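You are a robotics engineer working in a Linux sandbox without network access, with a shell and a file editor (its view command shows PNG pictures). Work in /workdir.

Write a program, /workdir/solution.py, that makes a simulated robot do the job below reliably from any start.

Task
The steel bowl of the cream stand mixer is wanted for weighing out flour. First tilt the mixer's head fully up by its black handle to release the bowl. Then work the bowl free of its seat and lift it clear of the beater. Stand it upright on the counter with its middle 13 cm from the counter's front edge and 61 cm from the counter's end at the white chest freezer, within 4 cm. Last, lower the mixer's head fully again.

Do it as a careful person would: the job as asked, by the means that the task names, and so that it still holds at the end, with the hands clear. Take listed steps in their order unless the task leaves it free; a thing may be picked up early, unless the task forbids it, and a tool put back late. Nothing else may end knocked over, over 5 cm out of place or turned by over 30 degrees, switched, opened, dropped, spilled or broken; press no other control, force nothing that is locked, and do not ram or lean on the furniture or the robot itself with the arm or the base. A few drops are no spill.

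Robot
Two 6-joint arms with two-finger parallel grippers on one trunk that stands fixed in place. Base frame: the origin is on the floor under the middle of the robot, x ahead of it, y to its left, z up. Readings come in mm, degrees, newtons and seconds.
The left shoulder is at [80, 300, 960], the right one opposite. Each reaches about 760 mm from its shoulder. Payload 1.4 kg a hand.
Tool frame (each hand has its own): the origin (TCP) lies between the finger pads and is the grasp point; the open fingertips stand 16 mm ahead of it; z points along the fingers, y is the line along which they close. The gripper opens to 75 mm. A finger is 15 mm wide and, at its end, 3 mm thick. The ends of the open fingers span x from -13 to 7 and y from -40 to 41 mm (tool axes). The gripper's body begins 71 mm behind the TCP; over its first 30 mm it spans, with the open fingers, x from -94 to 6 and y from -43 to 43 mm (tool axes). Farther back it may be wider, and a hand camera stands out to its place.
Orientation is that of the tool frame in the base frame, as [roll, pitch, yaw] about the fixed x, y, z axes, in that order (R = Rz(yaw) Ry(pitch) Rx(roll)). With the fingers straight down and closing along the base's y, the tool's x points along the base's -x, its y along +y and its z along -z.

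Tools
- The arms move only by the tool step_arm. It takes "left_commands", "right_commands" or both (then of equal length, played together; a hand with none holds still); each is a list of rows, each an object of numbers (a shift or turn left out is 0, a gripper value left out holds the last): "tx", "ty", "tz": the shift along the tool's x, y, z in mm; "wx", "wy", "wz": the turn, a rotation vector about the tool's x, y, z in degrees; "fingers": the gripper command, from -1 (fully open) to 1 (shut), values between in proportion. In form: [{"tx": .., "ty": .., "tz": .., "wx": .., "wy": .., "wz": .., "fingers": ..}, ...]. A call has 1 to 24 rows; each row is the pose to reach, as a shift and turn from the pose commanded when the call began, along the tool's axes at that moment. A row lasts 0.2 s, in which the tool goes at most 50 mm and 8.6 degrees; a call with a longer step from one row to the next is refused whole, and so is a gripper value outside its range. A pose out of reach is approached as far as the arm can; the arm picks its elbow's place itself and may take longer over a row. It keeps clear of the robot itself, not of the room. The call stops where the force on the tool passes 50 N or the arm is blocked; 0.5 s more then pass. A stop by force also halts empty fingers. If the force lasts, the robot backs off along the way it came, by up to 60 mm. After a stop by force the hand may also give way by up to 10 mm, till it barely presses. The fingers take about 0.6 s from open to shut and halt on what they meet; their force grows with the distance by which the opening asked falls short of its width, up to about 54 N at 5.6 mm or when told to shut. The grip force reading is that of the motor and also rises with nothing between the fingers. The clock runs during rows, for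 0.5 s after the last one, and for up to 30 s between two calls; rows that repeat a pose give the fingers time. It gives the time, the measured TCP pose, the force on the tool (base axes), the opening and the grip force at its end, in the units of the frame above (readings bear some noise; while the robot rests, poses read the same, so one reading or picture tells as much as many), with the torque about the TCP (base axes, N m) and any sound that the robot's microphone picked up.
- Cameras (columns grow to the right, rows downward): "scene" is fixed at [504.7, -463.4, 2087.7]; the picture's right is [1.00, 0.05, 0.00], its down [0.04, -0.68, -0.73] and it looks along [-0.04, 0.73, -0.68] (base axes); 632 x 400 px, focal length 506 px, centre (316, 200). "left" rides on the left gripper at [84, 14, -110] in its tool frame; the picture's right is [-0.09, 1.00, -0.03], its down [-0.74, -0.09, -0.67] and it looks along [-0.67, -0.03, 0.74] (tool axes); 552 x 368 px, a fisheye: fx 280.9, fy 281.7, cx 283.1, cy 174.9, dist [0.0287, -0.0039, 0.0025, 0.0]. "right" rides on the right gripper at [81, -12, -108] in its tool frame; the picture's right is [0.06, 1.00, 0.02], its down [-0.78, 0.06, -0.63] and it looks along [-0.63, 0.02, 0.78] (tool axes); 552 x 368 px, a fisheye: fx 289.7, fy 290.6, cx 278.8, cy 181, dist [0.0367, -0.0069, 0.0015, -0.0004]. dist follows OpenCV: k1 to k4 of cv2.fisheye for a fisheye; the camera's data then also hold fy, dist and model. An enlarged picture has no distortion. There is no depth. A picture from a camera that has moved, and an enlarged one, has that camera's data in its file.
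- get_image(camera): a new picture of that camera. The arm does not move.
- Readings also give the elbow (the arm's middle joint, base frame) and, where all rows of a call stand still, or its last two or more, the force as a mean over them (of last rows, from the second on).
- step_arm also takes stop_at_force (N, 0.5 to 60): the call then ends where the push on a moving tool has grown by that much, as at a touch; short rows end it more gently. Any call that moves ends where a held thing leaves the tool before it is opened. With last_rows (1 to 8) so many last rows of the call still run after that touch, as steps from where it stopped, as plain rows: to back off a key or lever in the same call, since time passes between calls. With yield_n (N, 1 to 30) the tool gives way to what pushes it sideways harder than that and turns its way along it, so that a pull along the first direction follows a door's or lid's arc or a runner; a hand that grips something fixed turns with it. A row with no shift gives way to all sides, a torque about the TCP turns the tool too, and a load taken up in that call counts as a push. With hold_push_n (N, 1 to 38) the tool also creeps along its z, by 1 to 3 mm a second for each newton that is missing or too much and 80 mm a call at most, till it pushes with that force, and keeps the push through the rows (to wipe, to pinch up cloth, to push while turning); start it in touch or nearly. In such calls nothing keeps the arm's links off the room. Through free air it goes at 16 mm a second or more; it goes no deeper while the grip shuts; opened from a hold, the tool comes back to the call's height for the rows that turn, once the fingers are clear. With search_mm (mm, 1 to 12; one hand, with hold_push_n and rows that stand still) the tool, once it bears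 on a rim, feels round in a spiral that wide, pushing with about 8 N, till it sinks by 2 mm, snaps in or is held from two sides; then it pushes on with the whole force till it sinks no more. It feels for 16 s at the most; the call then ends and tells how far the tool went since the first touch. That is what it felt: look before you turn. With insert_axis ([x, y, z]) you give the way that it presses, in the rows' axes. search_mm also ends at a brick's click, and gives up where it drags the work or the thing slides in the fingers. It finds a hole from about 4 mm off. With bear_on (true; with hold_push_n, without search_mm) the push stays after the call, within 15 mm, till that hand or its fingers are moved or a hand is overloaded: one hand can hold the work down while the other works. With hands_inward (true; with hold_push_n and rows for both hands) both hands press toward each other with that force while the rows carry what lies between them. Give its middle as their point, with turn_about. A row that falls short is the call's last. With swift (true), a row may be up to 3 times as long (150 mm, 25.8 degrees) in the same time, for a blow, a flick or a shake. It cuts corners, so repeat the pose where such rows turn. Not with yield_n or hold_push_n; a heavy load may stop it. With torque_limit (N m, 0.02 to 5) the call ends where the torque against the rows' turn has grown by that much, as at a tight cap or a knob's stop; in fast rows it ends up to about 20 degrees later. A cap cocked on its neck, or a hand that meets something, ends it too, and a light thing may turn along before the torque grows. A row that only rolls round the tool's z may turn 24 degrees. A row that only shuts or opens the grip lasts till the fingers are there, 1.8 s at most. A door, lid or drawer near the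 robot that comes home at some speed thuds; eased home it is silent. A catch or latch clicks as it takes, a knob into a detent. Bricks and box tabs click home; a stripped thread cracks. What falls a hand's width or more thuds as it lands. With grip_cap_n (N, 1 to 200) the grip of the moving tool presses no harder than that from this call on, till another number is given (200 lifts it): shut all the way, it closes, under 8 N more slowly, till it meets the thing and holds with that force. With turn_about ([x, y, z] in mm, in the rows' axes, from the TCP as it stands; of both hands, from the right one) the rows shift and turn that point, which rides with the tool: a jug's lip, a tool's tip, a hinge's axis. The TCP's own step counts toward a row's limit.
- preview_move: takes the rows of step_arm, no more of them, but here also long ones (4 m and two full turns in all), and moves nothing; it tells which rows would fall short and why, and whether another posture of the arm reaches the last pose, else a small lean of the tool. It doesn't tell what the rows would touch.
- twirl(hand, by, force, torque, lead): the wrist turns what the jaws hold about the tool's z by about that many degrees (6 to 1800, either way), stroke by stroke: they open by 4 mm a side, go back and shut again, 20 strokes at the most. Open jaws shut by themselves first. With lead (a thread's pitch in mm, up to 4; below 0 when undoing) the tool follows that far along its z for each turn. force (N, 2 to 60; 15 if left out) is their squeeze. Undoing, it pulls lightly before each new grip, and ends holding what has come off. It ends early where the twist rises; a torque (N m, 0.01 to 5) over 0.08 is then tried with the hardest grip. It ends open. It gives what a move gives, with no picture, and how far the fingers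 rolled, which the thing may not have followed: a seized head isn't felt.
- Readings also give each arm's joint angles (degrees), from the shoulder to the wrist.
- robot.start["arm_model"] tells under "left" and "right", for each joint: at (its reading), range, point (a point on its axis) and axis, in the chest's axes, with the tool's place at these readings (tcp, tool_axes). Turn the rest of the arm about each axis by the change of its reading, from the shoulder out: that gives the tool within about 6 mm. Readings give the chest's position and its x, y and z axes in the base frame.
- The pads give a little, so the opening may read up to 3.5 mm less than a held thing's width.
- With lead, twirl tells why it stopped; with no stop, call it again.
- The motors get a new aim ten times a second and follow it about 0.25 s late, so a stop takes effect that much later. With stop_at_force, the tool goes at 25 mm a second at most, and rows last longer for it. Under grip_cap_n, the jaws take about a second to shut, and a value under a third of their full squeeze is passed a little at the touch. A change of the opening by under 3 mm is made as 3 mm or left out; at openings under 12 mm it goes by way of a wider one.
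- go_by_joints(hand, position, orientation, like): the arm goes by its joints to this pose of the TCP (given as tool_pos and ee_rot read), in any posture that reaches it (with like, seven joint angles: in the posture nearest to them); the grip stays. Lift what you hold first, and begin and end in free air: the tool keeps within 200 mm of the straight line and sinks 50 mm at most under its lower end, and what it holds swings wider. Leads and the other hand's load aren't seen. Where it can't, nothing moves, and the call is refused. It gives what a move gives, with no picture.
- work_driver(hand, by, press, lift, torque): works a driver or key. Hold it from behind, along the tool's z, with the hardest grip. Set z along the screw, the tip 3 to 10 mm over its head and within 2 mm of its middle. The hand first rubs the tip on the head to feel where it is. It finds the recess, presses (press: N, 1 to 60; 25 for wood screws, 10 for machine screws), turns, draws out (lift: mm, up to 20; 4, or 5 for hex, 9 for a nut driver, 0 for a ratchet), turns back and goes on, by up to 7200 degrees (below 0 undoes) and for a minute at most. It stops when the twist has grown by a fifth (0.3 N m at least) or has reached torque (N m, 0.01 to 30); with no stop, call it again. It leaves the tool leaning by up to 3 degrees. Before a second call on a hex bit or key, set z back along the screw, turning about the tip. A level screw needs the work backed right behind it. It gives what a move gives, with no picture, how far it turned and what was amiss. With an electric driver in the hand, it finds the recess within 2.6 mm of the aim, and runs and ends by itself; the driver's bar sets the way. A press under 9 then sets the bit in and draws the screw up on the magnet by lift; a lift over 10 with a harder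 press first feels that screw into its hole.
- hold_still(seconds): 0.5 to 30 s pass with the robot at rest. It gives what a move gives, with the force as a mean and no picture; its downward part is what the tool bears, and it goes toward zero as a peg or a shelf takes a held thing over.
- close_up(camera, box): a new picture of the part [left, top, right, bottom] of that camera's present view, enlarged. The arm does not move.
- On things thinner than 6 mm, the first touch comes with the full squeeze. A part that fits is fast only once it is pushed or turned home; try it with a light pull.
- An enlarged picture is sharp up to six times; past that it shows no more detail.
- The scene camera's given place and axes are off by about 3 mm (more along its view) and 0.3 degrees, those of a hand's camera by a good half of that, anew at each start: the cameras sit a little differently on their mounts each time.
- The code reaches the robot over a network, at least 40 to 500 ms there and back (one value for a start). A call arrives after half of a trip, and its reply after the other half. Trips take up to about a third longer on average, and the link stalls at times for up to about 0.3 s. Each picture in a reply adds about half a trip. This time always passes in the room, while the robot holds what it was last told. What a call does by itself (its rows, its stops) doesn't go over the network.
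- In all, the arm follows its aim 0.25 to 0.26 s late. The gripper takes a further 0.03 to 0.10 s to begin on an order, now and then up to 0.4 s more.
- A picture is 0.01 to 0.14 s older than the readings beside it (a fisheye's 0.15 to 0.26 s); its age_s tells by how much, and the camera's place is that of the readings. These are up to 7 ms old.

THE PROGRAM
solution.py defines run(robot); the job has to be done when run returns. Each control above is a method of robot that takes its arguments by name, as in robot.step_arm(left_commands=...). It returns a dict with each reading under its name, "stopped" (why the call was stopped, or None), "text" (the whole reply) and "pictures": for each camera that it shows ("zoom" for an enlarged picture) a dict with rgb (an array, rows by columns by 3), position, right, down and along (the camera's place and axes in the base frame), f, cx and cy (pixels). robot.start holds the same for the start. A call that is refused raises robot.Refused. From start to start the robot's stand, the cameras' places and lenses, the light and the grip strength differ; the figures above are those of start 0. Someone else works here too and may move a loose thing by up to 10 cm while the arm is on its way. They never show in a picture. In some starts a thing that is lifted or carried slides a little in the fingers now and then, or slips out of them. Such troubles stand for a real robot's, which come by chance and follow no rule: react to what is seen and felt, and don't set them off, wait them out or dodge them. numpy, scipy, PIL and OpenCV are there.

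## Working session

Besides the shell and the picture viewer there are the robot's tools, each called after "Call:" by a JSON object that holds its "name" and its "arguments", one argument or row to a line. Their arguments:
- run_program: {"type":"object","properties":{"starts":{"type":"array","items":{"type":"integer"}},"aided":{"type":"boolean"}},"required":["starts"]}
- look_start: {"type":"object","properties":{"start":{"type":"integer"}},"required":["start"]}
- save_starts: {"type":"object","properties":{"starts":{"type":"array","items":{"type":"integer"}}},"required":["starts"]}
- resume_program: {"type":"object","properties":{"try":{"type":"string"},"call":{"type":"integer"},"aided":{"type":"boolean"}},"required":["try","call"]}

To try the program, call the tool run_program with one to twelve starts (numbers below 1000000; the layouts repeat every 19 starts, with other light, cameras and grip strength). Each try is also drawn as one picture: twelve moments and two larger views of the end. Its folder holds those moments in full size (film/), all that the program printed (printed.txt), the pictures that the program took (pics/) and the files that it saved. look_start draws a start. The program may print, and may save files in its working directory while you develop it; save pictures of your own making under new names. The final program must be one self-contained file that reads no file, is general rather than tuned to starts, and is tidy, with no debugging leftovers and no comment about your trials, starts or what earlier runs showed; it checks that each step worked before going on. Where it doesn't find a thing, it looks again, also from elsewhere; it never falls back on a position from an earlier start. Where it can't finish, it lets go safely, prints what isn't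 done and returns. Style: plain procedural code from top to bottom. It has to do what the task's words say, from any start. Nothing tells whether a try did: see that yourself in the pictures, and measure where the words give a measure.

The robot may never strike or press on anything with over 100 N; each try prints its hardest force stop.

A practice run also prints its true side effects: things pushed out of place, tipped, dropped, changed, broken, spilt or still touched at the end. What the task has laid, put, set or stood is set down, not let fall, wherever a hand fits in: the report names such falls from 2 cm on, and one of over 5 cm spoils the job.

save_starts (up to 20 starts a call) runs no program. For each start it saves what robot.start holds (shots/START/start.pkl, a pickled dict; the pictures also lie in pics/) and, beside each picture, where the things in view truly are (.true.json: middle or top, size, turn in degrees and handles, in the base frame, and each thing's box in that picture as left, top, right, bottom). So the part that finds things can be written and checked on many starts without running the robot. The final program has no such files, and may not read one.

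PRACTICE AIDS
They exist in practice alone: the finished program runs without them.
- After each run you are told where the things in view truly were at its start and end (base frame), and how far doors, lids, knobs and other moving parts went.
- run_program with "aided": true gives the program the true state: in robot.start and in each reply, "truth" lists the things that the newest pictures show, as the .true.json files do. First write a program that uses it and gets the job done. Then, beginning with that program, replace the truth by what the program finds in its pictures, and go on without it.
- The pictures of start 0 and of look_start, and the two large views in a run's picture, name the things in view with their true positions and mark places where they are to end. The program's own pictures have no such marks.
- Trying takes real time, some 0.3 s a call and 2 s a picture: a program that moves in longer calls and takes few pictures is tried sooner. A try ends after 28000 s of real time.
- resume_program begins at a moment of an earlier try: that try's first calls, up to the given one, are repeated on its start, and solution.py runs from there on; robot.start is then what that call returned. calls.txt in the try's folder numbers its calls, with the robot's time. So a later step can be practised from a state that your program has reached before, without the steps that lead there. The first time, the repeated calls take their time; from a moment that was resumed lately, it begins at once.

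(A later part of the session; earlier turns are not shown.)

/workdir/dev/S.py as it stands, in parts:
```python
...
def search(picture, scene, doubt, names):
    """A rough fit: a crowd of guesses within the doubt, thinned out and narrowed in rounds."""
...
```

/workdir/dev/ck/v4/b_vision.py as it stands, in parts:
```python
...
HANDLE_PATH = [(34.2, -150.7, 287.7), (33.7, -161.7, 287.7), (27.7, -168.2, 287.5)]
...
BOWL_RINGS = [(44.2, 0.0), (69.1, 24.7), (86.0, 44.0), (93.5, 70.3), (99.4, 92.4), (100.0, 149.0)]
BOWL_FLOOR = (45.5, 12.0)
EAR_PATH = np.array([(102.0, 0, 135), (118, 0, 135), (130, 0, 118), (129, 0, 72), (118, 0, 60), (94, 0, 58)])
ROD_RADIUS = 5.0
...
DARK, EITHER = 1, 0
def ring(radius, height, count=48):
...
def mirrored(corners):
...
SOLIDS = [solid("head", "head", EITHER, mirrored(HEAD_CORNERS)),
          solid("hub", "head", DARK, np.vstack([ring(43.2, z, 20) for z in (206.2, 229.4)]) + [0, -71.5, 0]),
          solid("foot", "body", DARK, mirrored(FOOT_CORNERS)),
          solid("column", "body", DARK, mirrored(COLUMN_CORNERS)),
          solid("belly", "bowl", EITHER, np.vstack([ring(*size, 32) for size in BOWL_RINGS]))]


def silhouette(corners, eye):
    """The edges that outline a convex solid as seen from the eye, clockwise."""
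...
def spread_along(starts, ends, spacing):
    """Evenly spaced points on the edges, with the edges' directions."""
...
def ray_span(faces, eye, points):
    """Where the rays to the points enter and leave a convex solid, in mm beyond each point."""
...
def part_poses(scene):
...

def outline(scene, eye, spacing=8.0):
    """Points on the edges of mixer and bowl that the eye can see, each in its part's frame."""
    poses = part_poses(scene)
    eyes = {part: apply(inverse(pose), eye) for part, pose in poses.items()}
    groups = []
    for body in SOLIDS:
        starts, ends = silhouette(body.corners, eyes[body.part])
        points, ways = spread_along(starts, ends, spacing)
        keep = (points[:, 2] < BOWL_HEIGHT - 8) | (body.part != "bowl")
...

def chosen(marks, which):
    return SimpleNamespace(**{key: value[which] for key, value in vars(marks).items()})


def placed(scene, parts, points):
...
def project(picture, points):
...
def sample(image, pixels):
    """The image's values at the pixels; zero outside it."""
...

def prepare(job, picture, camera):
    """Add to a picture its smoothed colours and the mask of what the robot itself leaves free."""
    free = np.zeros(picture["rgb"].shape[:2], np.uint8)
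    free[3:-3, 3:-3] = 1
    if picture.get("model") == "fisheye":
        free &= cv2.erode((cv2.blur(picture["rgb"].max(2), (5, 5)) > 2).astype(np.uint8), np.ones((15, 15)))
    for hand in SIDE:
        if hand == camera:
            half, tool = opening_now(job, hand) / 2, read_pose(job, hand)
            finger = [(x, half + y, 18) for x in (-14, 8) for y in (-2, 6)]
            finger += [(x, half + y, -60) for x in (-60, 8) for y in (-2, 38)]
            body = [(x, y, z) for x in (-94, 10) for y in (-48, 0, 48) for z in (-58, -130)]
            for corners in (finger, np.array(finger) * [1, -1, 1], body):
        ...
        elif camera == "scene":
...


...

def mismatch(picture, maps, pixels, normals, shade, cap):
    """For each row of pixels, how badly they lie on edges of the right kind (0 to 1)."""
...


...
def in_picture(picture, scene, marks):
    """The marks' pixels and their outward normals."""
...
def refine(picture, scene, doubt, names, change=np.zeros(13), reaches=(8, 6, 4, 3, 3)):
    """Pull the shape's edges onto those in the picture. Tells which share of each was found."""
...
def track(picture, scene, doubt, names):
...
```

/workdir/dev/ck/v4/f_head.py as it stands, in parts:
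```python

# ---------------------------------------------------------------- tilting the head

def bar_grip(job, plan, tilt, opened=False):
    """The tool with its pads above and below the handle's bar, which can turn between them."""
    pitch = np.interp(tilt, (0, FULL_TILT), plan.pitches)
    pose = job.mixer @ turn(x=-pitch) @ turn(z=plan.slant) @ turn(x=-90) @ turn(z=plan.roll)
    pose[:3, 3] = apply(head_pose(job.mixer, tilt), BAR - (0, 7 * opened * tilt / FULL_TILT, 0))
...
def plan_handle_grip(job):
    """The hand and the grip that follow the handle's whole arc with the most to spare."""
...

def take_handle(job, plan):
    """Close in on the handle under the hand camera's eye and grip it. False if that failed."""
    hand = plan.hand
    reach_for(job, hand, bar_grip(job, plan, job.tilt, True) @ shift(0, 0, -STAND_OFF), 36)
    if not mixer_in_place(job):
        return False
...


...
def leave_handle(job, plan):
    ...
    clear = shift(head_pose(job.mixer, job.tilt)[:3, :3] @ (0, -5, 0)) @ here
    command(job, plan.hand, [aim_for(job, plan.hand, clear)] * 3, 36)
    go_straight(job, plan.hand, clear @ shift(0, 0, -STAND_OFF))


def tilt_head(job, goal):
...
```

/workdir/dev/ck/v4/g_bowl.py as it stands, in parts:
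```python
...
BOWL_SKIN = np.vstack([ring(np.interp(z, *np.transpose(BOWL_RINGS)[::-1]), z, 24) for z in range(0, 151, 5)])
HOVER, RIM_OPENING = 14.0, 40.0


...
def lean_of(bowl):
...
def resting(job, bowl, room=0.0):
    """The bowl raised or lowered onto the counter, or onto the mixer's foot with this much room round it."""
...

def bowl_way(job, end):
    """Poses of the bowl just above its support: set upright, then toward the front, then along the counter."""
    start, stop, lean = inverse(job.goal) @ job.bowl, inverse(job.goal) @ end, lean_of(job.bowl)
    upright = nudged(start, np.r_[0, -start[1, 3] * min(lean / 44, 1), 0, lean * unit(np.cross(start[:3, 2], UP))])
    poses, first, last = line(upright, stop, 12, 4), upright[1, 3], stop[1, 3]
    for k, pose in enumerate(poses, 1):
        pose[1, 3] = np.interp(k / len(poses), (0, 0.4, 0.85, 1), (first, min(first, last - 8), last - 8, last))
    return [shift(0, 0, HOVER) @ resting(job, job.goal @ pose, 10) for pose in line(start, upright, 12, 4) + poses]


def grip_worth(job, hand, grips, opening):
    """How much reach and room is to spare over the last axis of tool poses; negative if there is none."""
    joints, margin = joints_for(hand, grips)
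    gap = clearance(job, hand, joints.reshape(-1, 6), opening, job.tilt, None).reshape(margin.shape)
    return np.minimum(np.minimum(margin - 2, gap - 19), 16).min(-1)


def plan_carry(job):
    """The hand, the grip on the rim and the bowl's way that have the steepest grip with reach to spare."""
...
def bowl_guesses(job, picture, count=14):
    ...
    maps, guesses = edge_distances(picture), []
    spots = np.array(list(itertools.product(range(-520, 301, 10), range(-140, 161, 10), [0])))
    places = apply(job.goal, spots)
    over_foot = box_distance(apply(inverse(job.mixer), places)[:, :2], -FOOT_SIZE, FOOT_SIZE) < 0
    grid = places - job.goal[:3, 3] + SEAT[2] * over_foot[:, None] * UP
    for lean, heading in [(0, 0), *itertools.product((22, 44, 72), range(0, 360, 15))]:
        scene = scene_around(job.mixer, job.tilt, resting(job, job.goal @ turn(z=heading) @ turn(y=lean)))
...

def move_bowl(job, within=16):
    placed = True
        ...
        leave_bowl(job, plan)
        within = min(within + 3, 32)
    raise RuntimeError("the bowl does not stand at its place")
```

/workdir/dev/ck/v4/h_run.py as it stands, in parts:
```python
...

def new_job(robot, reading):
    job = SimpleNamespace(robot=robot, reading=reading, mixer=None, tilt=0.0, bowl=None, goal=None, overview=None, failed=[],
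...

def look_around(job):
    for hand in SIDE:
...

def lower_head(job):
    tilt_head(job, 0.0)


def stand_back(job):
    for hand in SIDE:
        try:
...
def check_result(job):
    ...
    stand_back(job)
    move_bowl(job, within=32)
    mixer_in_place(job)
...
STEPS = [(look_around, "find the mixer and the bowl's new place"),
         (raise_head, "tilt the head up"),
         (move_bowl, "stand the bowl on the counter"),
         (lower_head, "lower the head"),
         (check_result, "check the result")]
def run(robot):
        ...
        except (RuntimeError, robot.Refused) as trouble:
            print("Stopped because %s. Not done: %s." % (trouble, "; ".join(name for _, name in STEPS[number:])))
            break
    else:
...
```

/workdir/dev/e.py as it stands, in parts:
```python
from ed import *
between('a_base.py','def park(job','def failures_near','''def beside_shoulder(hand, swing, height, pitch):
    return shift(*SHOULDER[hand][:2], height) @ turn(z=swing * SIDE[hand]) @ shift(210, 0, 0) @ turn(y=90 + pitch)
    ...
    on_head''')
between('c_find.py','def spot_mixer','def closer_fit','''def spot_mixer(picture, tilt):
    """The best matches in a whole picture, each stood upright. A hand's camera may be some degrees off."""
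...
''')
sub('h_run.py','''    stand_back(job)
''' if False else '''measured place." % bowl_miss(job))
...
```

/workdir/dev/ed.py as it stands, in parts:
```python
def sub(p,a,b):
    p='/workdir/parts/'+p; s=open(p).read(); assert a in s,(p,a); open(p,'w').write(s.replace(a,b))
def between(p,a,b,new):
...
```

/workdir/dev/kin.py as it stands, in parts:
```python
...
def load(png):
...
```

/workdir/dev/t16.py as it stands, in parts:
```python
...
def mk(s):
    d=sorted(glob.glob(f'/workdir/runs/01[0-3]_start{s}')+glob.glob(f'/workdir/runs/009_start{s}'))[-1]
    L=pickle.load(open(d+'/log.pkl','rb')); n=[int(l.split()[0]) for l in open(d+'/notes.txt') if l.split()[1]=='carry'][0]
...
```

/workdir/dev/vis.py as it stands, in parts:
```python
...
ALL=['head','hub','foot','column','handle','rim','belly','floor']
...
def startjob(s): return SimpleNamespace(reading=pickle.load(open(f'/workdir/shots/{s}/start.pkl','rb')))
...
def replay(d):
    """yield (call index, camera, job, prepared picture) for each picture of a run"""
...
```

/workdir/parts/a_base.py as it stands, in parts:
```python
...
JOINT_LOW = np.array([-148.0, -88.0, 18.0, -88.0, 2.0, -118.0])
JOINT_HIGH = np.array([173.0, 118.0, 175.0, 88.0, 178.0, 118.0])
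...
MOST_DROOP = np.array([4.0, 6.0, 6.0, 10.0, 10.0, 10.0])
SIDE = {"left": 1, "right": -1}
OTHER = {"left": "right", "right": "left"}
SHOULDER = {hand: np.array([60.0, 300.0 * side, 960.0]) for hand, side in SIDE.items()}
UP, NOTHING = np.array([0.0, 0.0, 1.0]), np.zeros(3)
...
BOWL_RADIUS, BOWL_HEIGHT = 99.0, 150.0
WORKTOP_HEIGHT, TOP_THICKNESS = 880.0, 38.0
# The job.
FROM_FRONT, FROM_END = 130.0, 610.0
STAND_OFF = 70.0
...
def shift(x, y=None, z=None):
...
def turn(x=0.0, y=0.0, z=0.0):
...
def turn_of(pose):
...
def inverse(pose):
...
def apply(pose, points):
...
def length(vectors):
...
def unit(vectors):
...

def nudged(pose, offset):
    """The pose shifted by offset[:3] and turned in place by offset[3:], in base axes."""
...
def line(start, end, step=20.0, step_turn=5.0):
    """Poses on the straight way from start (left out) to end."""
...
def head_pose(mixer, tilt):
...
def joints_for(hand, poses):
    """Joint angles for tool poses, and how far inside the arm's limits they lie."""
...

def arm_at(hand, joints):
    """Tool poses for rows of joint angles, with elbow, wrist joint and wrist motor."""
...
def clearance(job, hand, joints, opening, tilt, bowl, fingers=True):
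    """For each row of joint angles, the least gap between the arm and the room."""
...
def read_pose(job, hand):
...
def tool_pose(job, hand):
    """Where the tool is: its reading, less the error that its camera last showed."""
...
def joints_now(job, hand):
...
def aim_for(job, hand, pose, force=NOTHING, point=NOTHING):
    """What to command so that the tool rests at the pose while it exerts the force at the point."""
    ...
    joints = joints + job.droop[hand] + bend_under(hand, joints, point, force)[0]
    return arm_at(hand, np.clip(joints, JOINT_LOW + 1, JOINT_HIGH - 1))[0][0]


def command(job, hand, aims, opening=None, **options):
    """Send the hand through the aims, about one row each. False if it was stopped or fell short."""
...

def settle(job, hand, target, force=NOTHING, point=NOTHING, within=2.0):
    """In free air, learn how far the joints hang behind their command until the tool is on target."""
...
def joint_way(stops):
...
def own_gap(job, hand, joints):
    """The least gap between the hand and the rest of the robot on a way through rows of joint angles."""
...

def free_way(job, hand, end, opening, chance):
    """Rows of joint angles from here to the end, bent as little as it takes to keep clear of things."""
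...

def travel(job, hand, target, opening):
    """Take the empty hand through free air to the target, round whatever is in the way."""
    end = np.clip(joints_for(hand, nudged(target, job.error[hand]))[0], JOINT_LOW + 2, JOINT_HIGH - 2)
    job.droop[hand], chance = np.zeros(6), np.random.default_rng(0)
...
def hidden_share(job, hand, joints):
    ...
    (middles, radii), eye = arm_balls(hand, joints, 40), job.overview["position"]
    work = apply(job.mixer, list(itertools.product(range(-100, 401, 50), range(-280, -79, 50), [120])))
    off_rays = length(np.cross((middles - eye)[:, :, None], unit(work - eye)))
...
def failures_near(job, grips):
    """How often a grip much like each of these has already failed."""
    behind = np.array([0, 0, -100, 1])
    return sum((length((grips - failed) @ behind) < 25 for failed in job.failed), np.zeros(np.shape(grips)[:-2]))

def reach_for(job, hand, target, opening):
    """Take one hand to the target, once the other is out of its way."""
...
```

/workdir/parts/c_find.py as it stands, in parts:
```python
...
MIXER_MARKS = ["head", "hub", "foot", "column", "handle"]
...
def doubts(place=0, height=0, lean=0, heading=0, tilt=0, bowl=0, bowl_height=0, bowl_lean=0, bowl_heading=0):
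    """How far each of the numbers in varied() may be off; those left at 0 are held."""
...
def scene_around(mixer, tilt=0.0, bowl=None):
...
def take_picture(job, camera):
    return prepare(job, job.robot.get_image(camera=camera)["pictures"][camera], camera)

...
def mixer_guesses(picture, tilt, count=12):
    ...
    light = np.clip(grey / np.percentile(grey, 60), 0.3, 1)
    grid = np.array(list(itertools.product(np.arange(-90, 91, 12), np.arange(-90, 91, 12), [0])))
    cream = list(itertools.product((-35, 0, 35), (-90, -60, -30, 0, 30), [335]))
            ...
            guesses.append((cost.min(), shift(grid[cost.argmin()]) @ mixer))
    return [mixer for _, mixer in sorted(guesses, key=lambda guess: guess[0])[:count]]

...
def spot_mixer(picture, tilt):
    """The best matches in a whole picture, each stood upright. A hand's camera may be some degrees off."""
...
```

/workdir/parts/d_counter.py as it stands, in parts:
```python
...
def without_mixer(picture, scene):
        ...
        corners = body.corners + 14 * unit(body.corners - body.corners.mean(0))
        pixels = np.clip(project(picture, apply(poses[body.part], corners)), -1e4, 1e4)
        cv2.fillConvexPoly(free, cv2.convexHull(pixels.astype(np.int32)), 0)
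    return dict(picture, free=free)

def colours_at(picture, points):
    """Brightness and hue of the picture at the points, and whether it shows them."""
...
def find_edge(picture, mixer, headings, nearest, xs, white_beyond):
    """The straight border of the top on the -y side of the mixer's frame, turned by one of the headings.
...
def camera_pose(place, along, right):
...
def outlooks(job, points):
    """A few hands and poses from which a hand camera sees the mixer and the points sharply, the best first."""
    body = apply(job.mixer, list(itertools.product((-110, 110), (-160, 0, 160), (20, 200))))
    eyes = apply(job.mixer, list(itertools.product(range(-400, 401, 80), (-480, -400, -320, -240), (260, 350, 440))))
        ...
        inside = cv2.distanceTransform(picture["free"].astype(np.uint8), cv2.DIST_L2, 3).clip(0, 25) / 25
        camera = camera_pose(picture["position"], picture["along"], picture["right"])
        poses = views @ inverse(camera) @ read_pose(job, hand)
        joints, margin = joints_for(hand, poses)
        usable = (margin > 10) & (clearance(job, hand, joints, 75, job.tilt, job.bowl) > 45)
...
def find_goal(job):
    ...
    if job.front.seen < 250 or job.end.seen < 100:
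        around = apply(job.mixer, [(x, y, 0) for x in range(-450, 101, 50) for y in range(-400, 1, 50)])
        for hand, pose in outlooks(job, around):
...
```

```bash
cd /workdir/dev; cat ../parts/x_bowl.py ../parts/x_drop.py; python - <<'E'
from ed import *
sub('f_head.py','''def take_handle(job, plan):''','''def face_handle(job, plan):
    reach_for(job, plan.hand, bar_grip(job, plan, job.tilt, True) @ shift(0, 0, -STAND_OFF), BAR_OPENING)


def take_handle(job, plan):''')
sub('f_head.py','''    reach_for(job, hand, bar_grip(job, plan, job.tilt, True) @ shift(0, 0, -STAND_OFF), 36)
''','''    face_handle(job, plan)
''')
sub('f_head.py','* 3, 36)','* 3, BAR_OPENING)')
sub('f_head.py','''tilting the head

''','''tilting the head

BAR_OPENING = 36.0


''')
sub('h_run.py','''def lower_head(job):
    tilt_head(job, 0.0)
''','''def lower_head(job):
    """This comes last, so see once more at the handle that the bowl stands at its place."""
    face_handle(job, plan_handle_grip(job))
    move_bowl(job, within=GOAL_SLACK)
    tilt_head(job, 0.0)
''')
sub('h_run.py','within=32','within=GOAL_SLACK')
sub('g_bowl.py','min(within + 3, 32)','min(within + 3, GOAL_SLACK)')
sub('a_base.py','FROM_FRONT, FROM_END = 130.0, 610.0','FROM_FRONT, FROM_END, GOAL_SLACK = 130.0, 610.0, 25.0')
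E
```

```text
def rim_grip(bowl, azimuth, pitch, way):
    s,c=np.sin(np.radians(pitch)),np.cos(np.radians(pitch))
    depth=min(24,71*s-6*c-5)
    return bowl @ turn(z=azimuth) @ shift(BOWL_RADIUS - 2, 0, BOWL_HEIGHT - depth) @ turn(z=90 * way) @ shift(10,0,0)@ turn(y=90 + pitch)
def run(robot):
    job=setup(robot); hand='left'
    g=rim_grip(job.bowl,-50,PITCH,1)
    travel(job,hand,shift(0,0,20)@g@shift(0,0,-75),45); show(job,hand,'pre')
    robot.get_image(camera=hand)
    go_straight(job,hand,shift(0,0,20)@g@shift(0,0,-20),8)
    go_straight(job,hand,g,5); show(job,hand,'at')
    zoom(robot,g[:3,3],130)
    set_fingers(job,hand,0); show(job,hand,'shut')
    robot.get_image(camera=hand)
    for k in range(10):
        a=job.aim[hand]
        follow(job,hand,[shift(0,0,z)@a for z in(3,6,8,8,8)]); show(job,hand,f'up{8*k+8}')
        if true_bowl(job)[2,3]>job.bowl[2,3]+30: break
    robot.get_image(camera=hand); zoom(robot,g[:3,3]-[0,0,40],170)


def run(robot):
    job = new_job(robot, robot.start)
    for hand in SIDE:
        here = read_pose(job, hand)
        go_straight(job, hand, shift(0, 0, max(REST_HEIGHT - 20 - here[2, 3], 0)) @ here, 25)
    find_mixer(job)
    find_goal(job)
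    tilt_head(job, FULL_TILT)
    find_bowl(job)
    plan = plan_carry(job)
    take_bowl(job, plan)
    rise = [job.bowl] * 3 + line(job.bowl, plan.way[0], 4)
    bear_bowl(job, plan, rise, np.minimum(np.arange(1, len(rise) + 1) / 4, 1))
    f = 0.33 + 0.33 * ((abs(job.mixer[0, 3]) * 7.3) % 1)
    leg = plan.way[:int(f * len(plan.way)) + 1]
    bear_bowl(job, plan, leg, np.ones(len(leg)))
    note('drop', f, (inverse(job.mixer) @ job.bowl)[:3, 3])
    command(job, plan.hand, [job.aim[plan.hand]] * 6, 14)
    leave_bowl(job, plan)
    for hand in SIDE:
        park(job, hand)
    close_up(job, apply(job.goal, (-130, 30, 90)), 330)
    close_up(job, np.array(TRUTH['mixer bowl']['centre'], float), 170)
    note('end', apply(inverse(job.mixer), TRUTH['mixer bowl']['centre']))
```

```bash
cd /workdir/dev && python - <<'E'
from ed import *
sub('a_base.py','610.0, 25.0','610.0, 20.0')
sub('g_bowl.py','def move_bowl(job, within=16):','def move_bowl(job, within=14):')
between('a_base.py','def command(','def settle(','''def row_for(step, opening):
    """A row of step_arm: a step in the tool's axes and, unless it is None, an opening in mm."""
    row = dict(zip(("tx", "ty", "tz", "wx", "wy", "wz"), np.r_[step[:3, 3], turn_of(step)].tolist()))
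    if opening is not None:
        row["fingers"] = float(1 - 2 * opening / WIDE_OPEN)
    return row


def command(job, hand, aims, opening=None):
    """Send the hand through the aims, about one row each. False if it did not get through."""
    aims = [pose for start, end in zip([job.aim[hand]] + aims, aims) for pose in line(start, end, 45, 8)]
    for first in range(0, len(aims), MOST_ROWS):
        part = aims[first:first + MOST_ROWS]
        rows = [row_for(inverse(job.aim[hand]) @ pose, opening) for pose in part]
        lead = inverse(read_pose(job, hand)) @ job.aim[hand]
        try:
            job.reading = job.robot.step_arm(**{hand + "_commands": rows})
        except job.robot.Refused as refusal:
            print("A move of the %s hand was refused: %s" % (hand, refusal))
            return False
        if job.reading["stopped"]:
            job.aim[hand] = read_pose(job, hand)
            return False
        if "out of reach" in job.reading["text"]:
            job.aim[hand] = read_pose(job, hand) @ lead
            return False
        job.aim[hand] = part[-1]
    return True


''')
sub('a_base.py','SIDE = {"left"','WIDE_OPEN, IDLE_OPENING, MOST_ROWS = 75.0, 40.0, 24\nSIDE = {"left"')
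import re
for f in ('a_base.py','c_find.py','d_counter.py','g_bowl.py'):
    p='/workdir/parts/'+f; s=open(p).read()
    out=[]
    for l in s.split('\n'):
        if re.search(r'arm_balls\(|clearance\(|travel\(|reach_for\(',l):
            l=re.sub(r', 75([,)])',r', WIDE_OPEN\1',l)
            l=re.sub(r'(joints|rest), 40([,)])',r'\1, IDLE_OPENING\2',l)
        out.append(l)
    open(p,'w').write('\n'.join(out))
E
grep -n "WIDE_OPEN\|IDLE_OPENING" ../parts/[a-h]*.py | cut -c1-170; ./build.sh dev; grep -v '^ *note(' ../parts/[a-h]_*.py -n | awk -F: '{l=$0; sub(/^[^:]*:[^:]*:/,"",l); if (length(l)>110) c++} END {print c}'
```

```text
../parts/a_base.py:22:WIDE_OPEN, IDLE_OPENING, MOST_ROWS = 75.0, 40.0, 24
../parts/a_base.py:242:        row["fingers"] = float(1 - 2 * opening / WIDE_OPEN)
../parts/a_base.py:295:    middles, radii = arm_balls(hand, joints, WIDE_OPEN)
../parts/a_base.py:296:    other = arm_balls(OTHER[hand], joints_now(job, OTHER[hand]), WIDE_OPEN)[0][0]
../parts/a_base.py:337:    (middles, radii), eye = arm_balls(hand, joints, IDLE_OPENING), job.overview["position"]
../parts/a_base.py:351:    room = np.minimum(clearance(job, hand, joints, IDLE_OPENING, job.tilt, job.bowl), 100)
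../parts/a_base.py:354:        travel(job, hand, rest, IDLE_OPENING)
../parts/c_find.py:81:            travel(job, hand, beside_shoulder(hand, swing, LOOKOUT_HEIGHT, 40), WIDE_OPEN)
../parts/d_counter.py:96:        usable = (margin > 10) & (clearance(job, hand, joints, WIDE_OPEN, job.tilt, job.bowl) > 45)
../parts/d_counter.py:117:            reach_for(job, hand, pose, WIDE_OPEN)
../parts/g_bowl.py:141:        reach_for(job, hand, pose, WIDE_OPEN)
1392 solution.py
37
```

Call:
{"name": "resume_program", "arguments": {
  "try": "013_start30",
  "call": 56,
  "aided": true
}}

```text
start 30: the program ran to its end; ended at 287 s after 79 calls; force stops 0; side effects: none; picture: runs/023_start30/film.png
truly, at the start (base frame, mm): stand mixer head middle [619.0, -511.0, 1175.0], turned to -0.0 degrees (shut 0.0, open 50.0); mixer bowl middle [504.0, -451.0, 1005.0], turned -134.0 degrees; flour drawer middle [563.0, -418.0, 753.0], slid to 0.0 (shut 0.0, open 407.0); stand mixer beater middle [559.0, -457.0, 1020.0], turned to 0.0 degrees (shut 0.0, open 180.0); blender speed dial middle [440.0, -646.0, 974.0], turned to 0.0 degrees (shut 0.0, open 120.0)
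truly, at the end (base frame, mm): stand mixer head middle [619.0, -511.0, 1175.0], turned to -0.0 degrees (shut 0.0, open 50.0); mixer bowl middle [261.0, -598.0, 964.0], turned -134.0 degrees; stand mixer beater middle [559.0, -457.0, 1020.0], turned to 0.0 degrees (shut 0.0, open 180.0)
truly, parts that move: stand mixer head turns from 0 (shut) to 50 (open) degrees: -0 at the start, -0 to 50 on the way, -0 at the end; flour drawer slides from 0 (shut) to 407 (open) mm: 0 at the start, 0 to 0 on the way, 0 at the end; stand mixer beater turns from 0 (shut) to 180 (open) degrees: 0 at the start, 0 to 0 on the way, 0 at the end; blender speed dial turns from 0 (shut) to 120 (open) degrees: 0 at the start, 0 to 0 on the way, 0 at the end; first twine drawer slides from 0 (shut) to 407 (open) mm: 0 at the start, 0 to 0 on the way, 0 at the end; blender drive turns from 0 (shut) to 180 (open) degrees: -0 at the start, -0 to -0 on the way, -0 at the end; stand mixer speed dial turns from 0 (shut) to 120 (open) degrees: 0 at the start, 0 to 0 on the way, 0 at the end
Done: the head is down and the bowl stands 5 mm from its measured place.
```

Call:
{"name": "resume_program", "arguments": {
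  "try": "013_start22",
  "call": 60,
  "aided": true
}}

```text
start 22: the program ran to its end; ended at 218 s after 33 calls; force stops 0; side effects: mixer bowl tipped; mixer bowl was dropped, not set down; picture: runs/024_start22/film.png
truly, at the start (base frame, mm): stand mixer head middle [683.0, -241.0, 1169.0], turned to -0.0 degrees (shut 0.0, open 50.0); mixer bowl middle [560.0, -259.0, 999.0], turned -97.0 degrees; pantry counter top [421.0, -695.0, 884.0], turned -94.0 degrees; flour drawer middle [581.0, -203.0, 747.0], slid to 0.0 (shut 0.0, open 407.0); stand mixer beater middle [602.0, -236.0, 1015.0], turned to 0.0 degrees (shut 0.0, open 180.0); blender speed dial middle [624.0, -458.0, 968.0], turned to 0.0 degrees (shut 0.0, open 120.0); chest freezer lid middle [692.0, 560.0, 825.0], turned to -0.0 degrees (shut 0.0, open 80.0); stand mixer middle [672.0, -241.0, 995.0], turned -94.0 degrees; blender middle [717.0, -464.0, 958.0], turned -94.0 degrees
truly, at the end (base frame, mm): stand mixer head middle [768.0, -247.0, 1245.0], turned to 50.0 degrees (shut 0.0, open 50.0); mixer bowl middle [240.0, -796.0, 75.0], turned -140.0 degrees; pantry counter top [421.0, -695.0, 884.0], turned -94.0 degrees; blender speed dial middle [624.0, -458.0, 968.0], turned to 0.0 degrees (shut 0.0, open 120.0)
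truly, parts that move: stand mixer head turns from 0 (shut) to 50 (open) degrees: -0 at the start, -0 to 50 on the way, 50 at the end; flour drawer slides from 0 (shut) to 407 (open) mm: 0 at the start, 0 to 0 on the way, 0 at the end; stand mixer beater turns from 0 (shut) to 180 (open) degrees: 0 at the start, 0 to 0 on the way, 0 at the end; blender speed dial turns from 0 (shut) to 120 (open) degrees: 0 at the start, 0 to 0 on the way, 0 at the end; chest freezer lid turns from 0 (shut) to 80 (open) degrees: -0 at the start, -0 to -0 on the way, -0 at the end; stand mixer speed dial turns from 0 (shut) to 120 (open) degrees: 0 at the start, 0 to 0 on the way, 0 at the end; blender drive turns from 0 (shut) to 180 (open) degrees: -0 at the start, -0 to -0 on the way, -0 at the end
Stopped because the bowl was not found on the counter. Not done: stand the bowl on the counter; lower the head; check the result.
```

```bash
cd /workdir; for f in parts/[a-h]_*.py; do awk -v f=$(basename $f) 'length($0)>110 && $0 !~ /^ *note\(/ {print f":"NR":"$0}' $f; done; python -m pyflakes --version; python -m pycodestyle --version
```

```text
a_base.py:283:    return command(job, hand, [aim_for(job, hand, pose) for pose in line(tool_pose(job, hand), target, step)], opening)
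a_base.py:305:        return min(clearance(job, hand, joints, opening, job.tilt, job.bowl).min(), own_gap(job, hand, joints) + 20,
a_base.py:312:        vias = [np.clip(start + (end - start) * k / 3 + chance.normal(0, spread, 6), JOINT_LOW + 3, JOINT_HIGH - 3)
a_base.py:344:    return shift(*SHOULDER[hand][:2], height) @ turn(z=swing * SIDE[hand]) @ shift(210, 0, 0) @ turn(y=90 + pitch)
a_base.py:360:    return sum((length((grips - failed) @ behind) < 25 for failed in job.failed), np.zeros(np.shape(grips)[:-2]))
b_vision.py:82:        groups.append((body.name, body.part, body.shade, points[keep], unit(np.cross(ways, points - eyes[body.part]))[keep]))
b_vision.py:83:    for name, part, shade, path in (("handle", "head", DARK, mirrored(HANDLE_PATH)), ("ear", "bowl", EITHER, EAR_PATH)):
b_vision.py:93:        groups.append((name, "bowl", EITHER, points, unit(np.cross(np.cross(UP, points), points - eyes["bowl"]))))
b_vision.py:94:    name, part, shade = (np.repeat([group[k] for group in groups], [len(group[3]) for group in groups]) for k in range(3))
b_vision.py:95:    marks = SimpleNamespace(name=name, part=part, shade=shade, point=np.vstack([group[3] for group in groups]),
b_vision.py:154:                cv2.fillConvexPoly(free, cv2.convexHull(project(picture, apply(tool, corners)).astype(np.int32)), 0)
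b_vision.py:186:    edges = (cv2.Canny(across.astype(np.int16), down.astype(np.int16), 18, 40, L2gradient=True) > 0) & (picture["free"] > 0)
b_vision.py:188:    return np.array([cv2.distanceTransform(np.uint8(~(edges & (np.cos(direction - k * np.pi / 6) > 0.88))), cv2.DIST_L2, 3)
b_vision.py:236:    for scatter, cap in ((1.2, 14), (0.5, 12), (0.35, 10), (0.25, 8), (0.15, 6), (0.1, 5), (0.06, 4), (0.04, 3)):
b_vision.py:241:        crowd = np.vstack([crowd, chance.choice(crowd, 3000) + chance.normal(0, scatter, (3000, len(doubt))) * (doubt > 0)])
b_vision.py:252:        scale = np.clip(picture["f"] / length(placed(scene, marks.part, marks.point) - picture["position"]), 1, 3)[:, None]
b_vision.py:263:    fit.share = {name: matched[marks.name == name].sum() / max(shown[marks.name == name].sum(), 25) for name in names}
c_find.py:43:            if length(heads.mean(0) - picture["position"]) < 280 or not sample(picture["free"], project(picture, heads)).any():
c_find.py:52:                    - sample(light, project(picture, apply(head_pose(mixer, tilt), cream) + grid[:, None])).mean(1))
c_find.py:118:    fits = [track(picture, scene, doubt, names), refine(picture, scene, doubt, names, np.r_[job.error[hand], np.zeros(7)])]
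d_counter.py:29:    light, hue, shown = colours_at(picture, apply(frame, np.stack([*np.meshgrid(xs, ys), np.zeros((len(ys), len(xs)))], -1)))
d_counter.py:60:    seen, front = find_edge(picture, scene.mixer, np.arange(-12, 12.1, 0.4), 170, np.arange(-400, 700, 8.0), False)
d_counter.py:83:    """A few hands and poses from which a hand camera sees the mixer and the points sharply, the best first."""
d_counter.py:85:    eyes = apply(job.mixer, list(itertools.product(range(-400, 401, 80), (-480, -400, -320, -240), (260, 350, 440))))
f_head.py:19:    for hand, roll, slant, low, high in itertools.product(SIDE, (0, 180), range(-50, 51, 10), (0, 15), range(-30, 11, 4)):
f_head.py:24:            gap = min(clearance(job, hand, rows, 12, tilt, job.bowl, False).min() for rows, tilt in zip(joints, tilts))
g_bowl.py:33:    """Poses of the bowl just above its support: set upright, then toward the front, then along the counter."""
g_bowl.py:35:    upright = nudged(start, np.r_[0, -start[1, 3] * min(lean / 44, 1), 0, lean * unit(np.cross(start[:3, 2], UP))])
g_bowl.py:38:        pose[1, 3] = np.interp(k / len(poses), (0, 0.4, 0.85, 1), (first, min(first, last - 8), last - 8, last))
g_bowl.py:39:    return [shift(0, 0, HOVER) @ resting(job, job.goal @ pose, 10) for pose in line(start, upright, 12, 4) + poses]
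g_bowl.py:59:        at_start, at_end = (grip_worth(job, hand, bowl @ stations, RIM_OPENING) for bowl in (job.bowl, job.goal))
g_bowl.py:91:    pixels = project(picture, apply(bowl, marks.point[:, None] + np.arange(-12, 2.1, 0.7)[:, None] * marks.outward[:, None]))
g_bowl.py:140:    for hand, pose in outlooks(job, apply(job.goal, list(itertools.product(range(-300, 201, 50), (-100, 0, 100), [70])))):
g_bowl.py:143:        camera = job.mixer @ inverse(fit.mixer) @ camera_pose(picture["position"], picture["along"], picture["right"])
h_run.py:6:    job = SimpleNamespace(robot=robot, reading=reading, mixer=None, tilt=0.0, bowl=None, goal=None, overview=None, failed=[],
h_run.py:8:                          error={hand: np.zeros(6) for hand in SIDE}, droop={hand: np.zeros(6) for hand in SIDE})
h_run.py:62:            print("Stopped because %s. Not done: %s." % (trouble, "; ".join(name for _, name in STEPS[number:])))
python3.13: No module named pyflakes
python3.13: No module named pycodestyle
```

```bash
cd /workdir/dev && mkdir -p ck/v5 && cp ../parts/*.py ck/v5/ && cat > e.py <<'E'
from ed import *
A,B,C,D,F,G,H='a_base.py b_vision.py c_find.py d_counter.py f_head.py g_bowl.py h_run.py'.split()
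sub(A,'''def nudged(pose, offset):''','''def lattice(xs, ys, zs):
    return np.array(list(itertools.product(xs, ys, zs)), float)


def nudged(pose, offset):''')
sub(A,'''    return command(job, hand, [aim_for(job, hand, pose) for pose in line(tool_pose(job, hand), target, step)], opening)''',
'''    poses = line(tool_pose(job, hand), target, step)
    return command(job, hand, [aim_for(job, hand, pose) for pose in poses], opening)''')
between(A,'def free_way(','def travel(','''def way_gap(job, hand, joints, opening):
    """What is to spare on a way at its tightest: to the room, to the robot itself or to the arm's limits."""
    return min(clearance(job, hand, joints, opening, job.tilt, job.bowl).min(),
               own_gap(job, hand, joints) + 20,
               joints_for(hand, arm_at(hand, joints)[0])[1].min() + 40)


def free_way(job, hand, end, opening, chance):
    """Rows of joint angles from here to the end, bent as little as it takes to keep clear of things."""
    start = within_limits(joints_now(job, hand), 2)
    wanted = min(40, way_gap(job, hand, [start, end], opening) - 1)
    best_cost, best = np.inf, None
    for spread in np.linspace(0, 40, 250):
        vias = [within_limits(start + (end - start) * k / 3 + chance.normal(0, spread, 6), 3) for k in (1, 2)]
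        way = joint_way([start, *vias, end])
        lack = max(0, wanted - way_gap(job, hand, way, opening))
        cost = length(np.diff(way, axis=0)).sum() + 20 * lack
        if cost < best_cost and lack < max(wanted - 12, 3):
            best_cost, best = cost, way
        if lack == 0:
            break
    return best


''')
sub(A,'''def arm_at(hand, joints):''','''def within_limits(joints, spare):
    return np.clip(joints, JOINT_LOW + spare, JOINT_HIGH - spare)


def arm_at(hand, joints):''')
sub(A,'np.clip(joints, JOINT_LOW + 1, JOINT_HIGH - 1)','within_limits(joints, 1)')
sub(A,'np.clip(joints_for(hand, nudged(target, job.error[hand]))[0], JOINT_LOW + 2, JOINT_HIGH - 2)','within_limits(joints_for(hand, nudged(target, job.error[hand]))[0], 2)')
sub(A,'list(itertools.product(range(-100, 401, 50), range(-280, -79, 50), [120]))','lattice(range(-100, 401, 50), range(-280, -79, 50), [120])')
sub(A,'''    return shift(*SHOULDER[hand][:2], height) @ turn(z=swing * SIDE[hand]) @ shift(210, 0, 0) @ turn(y=90 + pitch)''',
'''    """A tool pose close to the shoulder, swung outward and pitched down by these angles."""
    over_shoulder = shift(*SHOULDER[hand][:2], height)
    return over_shoulder @ turn(z=swing * SIDE[hand]) @ shift(210, 0, 0) @ turn(y=90 + pitch)''')
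sub(A,'''    behind = np.array([0, 0, -100, 1])
    return sum((length((grips - failed) @ behind) < 25 for failed in job.failed), np.zeros(np.shape(grips)[:-2]))''',
'''    count, palm = np.zeros(np.shape(grips)[:-2]), np.array([0, 0, -100, 1])
    for failed in job.failed:
        count += length((grips - failed) @ palm) < 25
    return count''')

between(B,'def outline(','def chosen(','''def marks_of(name, part, shade, points, outward):
    """Marks are points on an edge, each with the direction that leads off its part."""
    count = len(points)
    return SimpleNamespace(name=np.full(count, name), part=np.full(count, part), shade=np.full(count, shade),
                           point=points, outward=outward)


def all_marks(eyes, spacing):
    """Marks on the edges of mixer and bowl, given the eye's place in each part's frame."""
    groups = []
    for body in SOLIDS:
        points, ways = spread_along(*silhouette(body.corners, eyes[body.part]), spacing)
        outward = unit(np.cross(ways, points - eyes[body.part]))
        keep = (points[:, 2] < BOWL_HEIGHT - 8) | (body.part != "bowl")
        groups.append(marks_of(body.name, body.part, body.shade, points[keep], outward[keep]))
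    for name, part, shade, path in RODS:
        points, ways = spread_along(path[:-1], path[1:], spacing / 2.5)
        for side in (1, -1):
            outward = side * unit(np.cross(ways, points - eyes[part]))
            groups.append(marks_of(name, part, shade, points + ROD_RADIUS * outward, outward))
    rim = ring(BOWL_RADIUS, BOWL_HEIGHT - 1, int(700 / spacing))
    floor = ring(*BOWL_FLOOR, int(320 / spacing))
    to_eye = eyes["bowl"] - floor
    at_rim = floor + to_eye * (BOWL_HEIGHT - BOWL_FLOOR[1]) / np.maximum(to_eye[:, 2:], 1)
    for name, points in (("rim", rim), ("floor", floor[length(at_rim[:, :2]) < BOWL_RADIUS - 4])):
        outward = unit(np.cross(np.cross(UP, points), points - eyes["bowl"]))
        groups.append(marks_of(name, "bowl", EITHER, points, outward))
    return SimpleNamespace(**{key: np.concatenate([vars(group)[key] for group in groups])
                              for key in vars(groups[0])})


def outline(scene, eye, spacing=8.0):
    """The marks that the eye can see: neither hidden nor dark against dark."""
    poses = part_poses(scene)
    eyes = {part: apply(inverse(pose), eye) for part, pose in poses.items()}
    marks = all_marks(eyes, spacing)
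    world = placed(scene, marks.part, marks.point)
    nearest, backdrop = np.full(len(world), np.inf), np.full(len(world), EITHER)
    for body in SOLIDS:
        enters, leaves = ray_span(body.faces, eyes[body.part], apply(inverse(poses[body.part]), world))
        own = (marks.name == body.name) | ((marks.name == "floor") & (body.part == "bowl"))
        first = (enters < leaves) & (enters < nearest) & ~own
        nearest[first], backdrop[first] = enters[first], body.shade
    return chosen(marks, (nearest > -3) & ((marks.shade != DARK) | (backdrop != DARK)))


''')
sub(B,'''for size in BOWL_RINGS]))]
''','''for size in BOWL_RINGS]))]
RODS = [("handle", "head", DARK, mirrored(HANDLE_PATH)), ("ear", "bowl", EITHER, EAR_PATH)]
''')
sub(B,'''def prepare(job, picture, camera):''','''def blank_out(mask, picture, corners):
    pixels = np.clip(project(picture, corners), -1e4, 1e4)
    cv2.fillConvexPoly(mask, cv2.convexHull(pixels.astype(np.int32)), 0)


def prepare(job, picture, camera):''')
sub(B,'cv2.fillConvexPoly(free, cv2.convexHull(project(picture, apply(tool, corners)).astype(np.int32)), 0)','blank_out(free, picture, apply(tool, corners))')
sub(D,'''        pixels = np.clip(project(picture, apply(poses[body.part], corners)), -1e4, 1e4)
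        cv2.fillConvexPoly(free, cv2.convexHull(pixels.astype(np.int32)), 0)
''','''        blank_out(free, picture, apply(poses[body.part], corners))
''')
between(B,'    edges = (cv2.Canny','def mismatch(','''    edges = cv2.Canny(across.astype(np.int16), down.astype(np.int16), 18, 40, L2gradient=True)
    direction = np.arctan2(down.sum(-1), across.sum(-1))
    by_direction = [(edges * picture["free"] > 0) & (np.cos(direction - k * np.pi / 6) > 0.88)
                    for k in range(12)]
    return np.array([cv2.distanceTransform(np.uint8(~these), cv2.DIST_L2, 3) for these in by_direction])


''')
sub(B,'for scatter, cap in ((1.2, 14), (0.5, 12), (0.35, 10), (0.25, 8), (0.15, 6), (0.1, 5), (0.06, 4), (0.04, 3)):','for scatter, cap in zip((1.2, 0.5, 0.35, 0.25, 0.15, 0.1, 0.06, 0.04), (14, 12, 10, 8, 6, 5, 4, 3)):')
sub(B,'''        crowd = np.vstack([crowd, chance.choice(crowd, 3000) + chance.normal(0, scatter, (3000, len(doubt))) * (doubt > 0)])
''','''        parents = chance.choice(crowd, 3000)
        crowd = np.vstack([crowd, parents + chance.normal(0, scatter, parents.shape) * (doubt > 0)])
''')
sub(B,'''        scale = np.clip(picture["f"] / length(placed(scene, marks.part, marks.point) - picture["position"]), 1, 3)[:, None]
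''','''        distances = length(placed(scene, marks.part, marks.point) - picture["position"])
        scale = np.clip(picture["f"] / distances, 1, 3)[:, None]
''')
sub(B,'''max(shown[marks.name == name].sum(), 25) for name in names}''','''max(shown[marks.name == name].sum(), 25)
                 for name in names}''')

between(C,'    grid = np.array(list(','    return [mixer for _, mixer','''    grid = lattice(range(-90, 91, 12), range(-90, 91, 12), [0])[:, None]
    head_top = lattice((-35, 0, 35), range(-90, 31, 30), [335])
    guesses = []
    for x, y in itertools.product(range(190, 900, 190), range(-950, 951, 190)):
        head = np.array([x, y, WORKTOP_HEIGHT + 290])
        in_view = sample(picture["free"], project(picture, head + grid)).any()
        if not in_view or length(head - picture["position"]) < 280:
            continue
        for heading in np.degrees(np.arctan2(y, x)) - 90 + np.arange(-66, 67, 6):
            mixer = shift(x, y, WORKTOP_HEIGHT) @ turn(z=heading)
            scene = scene_around(mixer, tilt)
            marks = outline(scene, picture["position"], 20.0)
            marks = chosen(marks, np.isin(marks.name, MIXER_MARKS))
            pixels = project(picture, placed(scene, marks.part, marks.point) + grid)
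            dark = placed(scene, marks.part, marks.point - 5 * marks.outward)[marks.shade == DARK]
            cream = apply(head_pose(mixer, tilt), head_top)
            cost = (mismatch(picture, maps, pixels, in_picture(picture, scene, marks)[1], marks.shade, 6)
                    + sample(light - 1, project(picture, dark + grid)).mean(1)
                    - sample(light, project(picture, cream + grid)).mean(1))
            guesses.append((cost.min(), shift(grid[cost.argmin(), 0]) @ mixer))
''')
sub(C,'''names), refine(picture, scene, doubt, names, np.r_''','''names),
            refine(picture, scene, doubt, names, np.r_''')

sub(D,'''    light, hue, shown = colours_at(picture, apply(frame, np.stack([*np.meshgrid(xs, ys), np.zeros((len(ys), len(xs)))], -1)))
''','''    grid = np.stack([*np.meshgrid(xs, ys), np.zeros((len(ys), len(xs)))], -1)
    light, hue, shown = colours_at(picture, apply(frame, grid))
''')
sub(D,'''    seen, front = find_edge(picture, scene.mixer, np.arange(-12, 12.1, 0.4), 170,''','''    headings = np.arange(-12, 12.1, 0.4)
    seen, front = find_edge(picture, scene.mixer, headings, 170,''')
sub(D,'A few hands and poses from which a hand camera sees the mixer and the points sharply, the best first.','A few hands and poses whose camera sees the mixer and the points sharply, the best first.')
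sub(D,'list(itertools.product((-110, 110), (-160, 0, 160), (20, 200)))','lattice((-110, 110), (-160, 0, 160), (20, 200))')
sub(D,'list(itertools.product(range(-400, 401, 80), (-480, -400, -320, -240), (260, 350, 440)))','lattice(range(-400, 401, 80), (-480, -400, -320, -240), (260, 350, 440))')
sub(D,'[(x, y, 0) for x in range(-450, 101, 50) for y in range(-400, 1, 50)]','lattice(range(-450, 101, 50), range(-400, 1, 50), [0])')

sub(F,'''    for hand, roll, slant, low, high in itertools.product(SIDE, (0, 180), range(-50, 51, 10), (0, 15), range(-30, 11, 4)):
''','''    choices = itertools.product(SIDE, (0, 180), range(-50, 51, 10), (0, 15), range(-30, 11, 4))
    for hand, roll, slant, low, high in choices:
''')
sub(F,'''job.bowl, False).min() for rows, tilt''','''job.bowl, fingers=False).min()
                      for rows, tilt''')

between(G,'def bowl_way(','def grip_worth(','''def bowl_way(job, end):
    """Poses of the bowl just above its support: set upright, out from under the beater, on to the end."""
    start, stop, lean = inverse(job.goal) @ job.bowl, inverse(job.goal) @ end, lean_of(job.bowl)
    righting = lean * unit(np.cross(start[:3, 2], UP))
    upright = nudged(start, np.r_[0, -start[1, 3] * min(lean / BELLY_LEAN, 1), 0, righting])
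    poses, first, last = line(upright, stop, 12, 4), upright[1, 3], stop[1, 3]
    lane = last - 8
    for k, pose in enumerate(poses, 1):
        pose[1, 3] = np.interp(k / len(poses), (0, 0.4, 0.85, 1), (first, min(first, lane), lane, last))
    return [shift(0, 0, HOVER) @ resting(job, job.goal @ pose, 10)
            for pose in line(start, upright, 12, 4) + poses]


''')
sub(G,'HOVER, RIM_OPENING = 14.0, 40.0','HOVER, RIM_OPENING = 14.0, 40.0\nBELLY_LEAN = 44.0  # How far the bowl leans when it lies on the slope of its belly.')
sub(G,'itertools.product((22, 44, 72), range','itertools.product((BELLY_LEAN / 2, BELLY_LEAN, 72), range')
sub(G,'''        at_start, at_end = (grip_worth(job, hand, bowl @ stations, RIM_OPENING) for bowl in (job.bowl, job.goal))
''','''        at_start = grip_worth(job, hand, job.bowl @ stations, RIM_OPENING)
        at_end = grip_worth(job, hand, job.goal @ stations, RIM_OPENING)
''')
sub(G,'''    pixels = project(picture, apply(bowl, marks.point[:, None] + np.arange(-12, 2.1, 0.7)[:, None] * marks.outward[:, None]))
''','''    across = marks.point[:, None] + np.arange(-12, 2.1, 0.7)[:, None] * marks.outward[:, None]
    pixels = project(picture, apply(bowl, across))
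''')
sub(G,'''    spots = np.array(list(itertools.product(range(-520, 301, 10), range(-140, 161, 10), [0])))
    places = apply(job.goal, spots)
''','''    places = apply(job.goal, lattice(range(-520, 301, 10), range(-140, 161, 10), [0]))
''')
sub(G,'list(itertools.product(range(-300, 201, 50), (-100, 0, 100), [70]))','lattice(range(-300, 201, 50), (-100, 0, 100), [70])')
sub(G,'''        camera = job.mixer @ inverse(fit.mixer) @ camera_pose(picture["position"], picture["along"], picture["right"])
''','''        camera = camera_pose(picture["position"], picture["along"], picture["right"])
        camera = job.mixer @ inverse(fit.mixer) @ camera
''')
between(H,'def new_job(','def look_around(','''def new_job(robot):
    """All that is known about the room and the arms."""
    job = SimpleNamespace(robot=robot, reading=robot.start, overview=None, failed=[],
                          mixer=None, tilt=0.0, bowl=None, goal=None,
                          front=SimpleNamespace(seen=0, frame=None), end=SimpleNamespace(seen=0, frame=None))
    job.aim = {hand: read_pose(job, hand) for hand in SIDE}
    job.error = {hand: np.zeros(6) for hand in SIDE}
    job.droop = {hand: np.zeros(6) for hand in SIDE}
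    return job


''')
sub(H,'new_job(robot, robot.start)','new_job(robot)')
sub(H,'''            print("Stopped because %s. Not done: %s." % (trouble, "; ".join(name for _, name in STEPS[number:])))
''','''            not_done = "; ".join(name for _, name in STEPS[number:])
            print("Stopped because %s. Not done: %s." % (trouble, not_done))
''')
E
python e.py && ./build.sh final && awk 'length($0)>110 {print NR": "$0}' ../solution.py; cat > t42.py <<'E'
from vis import *
import types
O=types.ModuleType('O'); exec(''.join(open(p).read() for p in sorted(glob.glob('/workdir/dev/ck/v5/[a-w]_*.py'))),O.__dict__)
for s in (3,14):
    job=startjob(s); p=prepare(job,job.reading['pictures']['scene'],'scene')
    a,b=spot_mixer(p,0)[0].mixer,O.spot_mixer(p,0)[0].mixer; print(np.abs(a-b).max())
for d in ('022_start9','022_start35'):
    d='/workdir/runs/'+d
    for n,cam,job,f in replay(d)[::4]:
        pic=kin.load(f); p,q=prepare(job,pic,cam),O.prepare(job,pic,cam)
        if job.mixer is None: continue
        sc=scene_around(job.mixer,job.tilt,job.bowl); db=doubts(8,8,3,3,bowl=4)
        print(int((p['free']!=q['free']).sum()),np.abs(track(p,sc,db,ALL).change-O.track(q,sc,db,ALL).change).max(),end='; ')
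    job=[j for n,c,j,f in replay(d) if j.tilt>45][0]
    a,b=plan_carry(job),O.plan_carry(job); print(np.abs(np.array(a.way)-b.way).max(),plan_handle_grip(job).worth,O.plan_handle_grip(job).worth)
    job.failed=[job.bowl@a.hold]; print(np.abs(plan_carry(job).hold-O.plan_carry(job).hold).max(),plan_handle_grip(job).worth)
E
python t42.py
```

```text
1378 solution.py
0.0
0.0
0 0.0; 0 0.0; 0 0.0; 0 0.0; 0 0.0; 0 0.0; 0.0 38.58737693138246 38.58737693138246
0.0 38.58737693138246
0 0.0; 0 0.0; 0 0.0; 0 0.0; 0 0.0; 0 0.0; 0.0 37.49936424254432 37.49936424254432
0.0 37.49936424254432
```

```bash
cd /workdir && mkdir -p dev/ck/v6 && cp parts/*.py dev/ck/v6/ && cp solution.py dev/ck/v6/solution_final.txt; grep -n "note\b\|truth\|open(" solution.py
```

```text
(no output)
```

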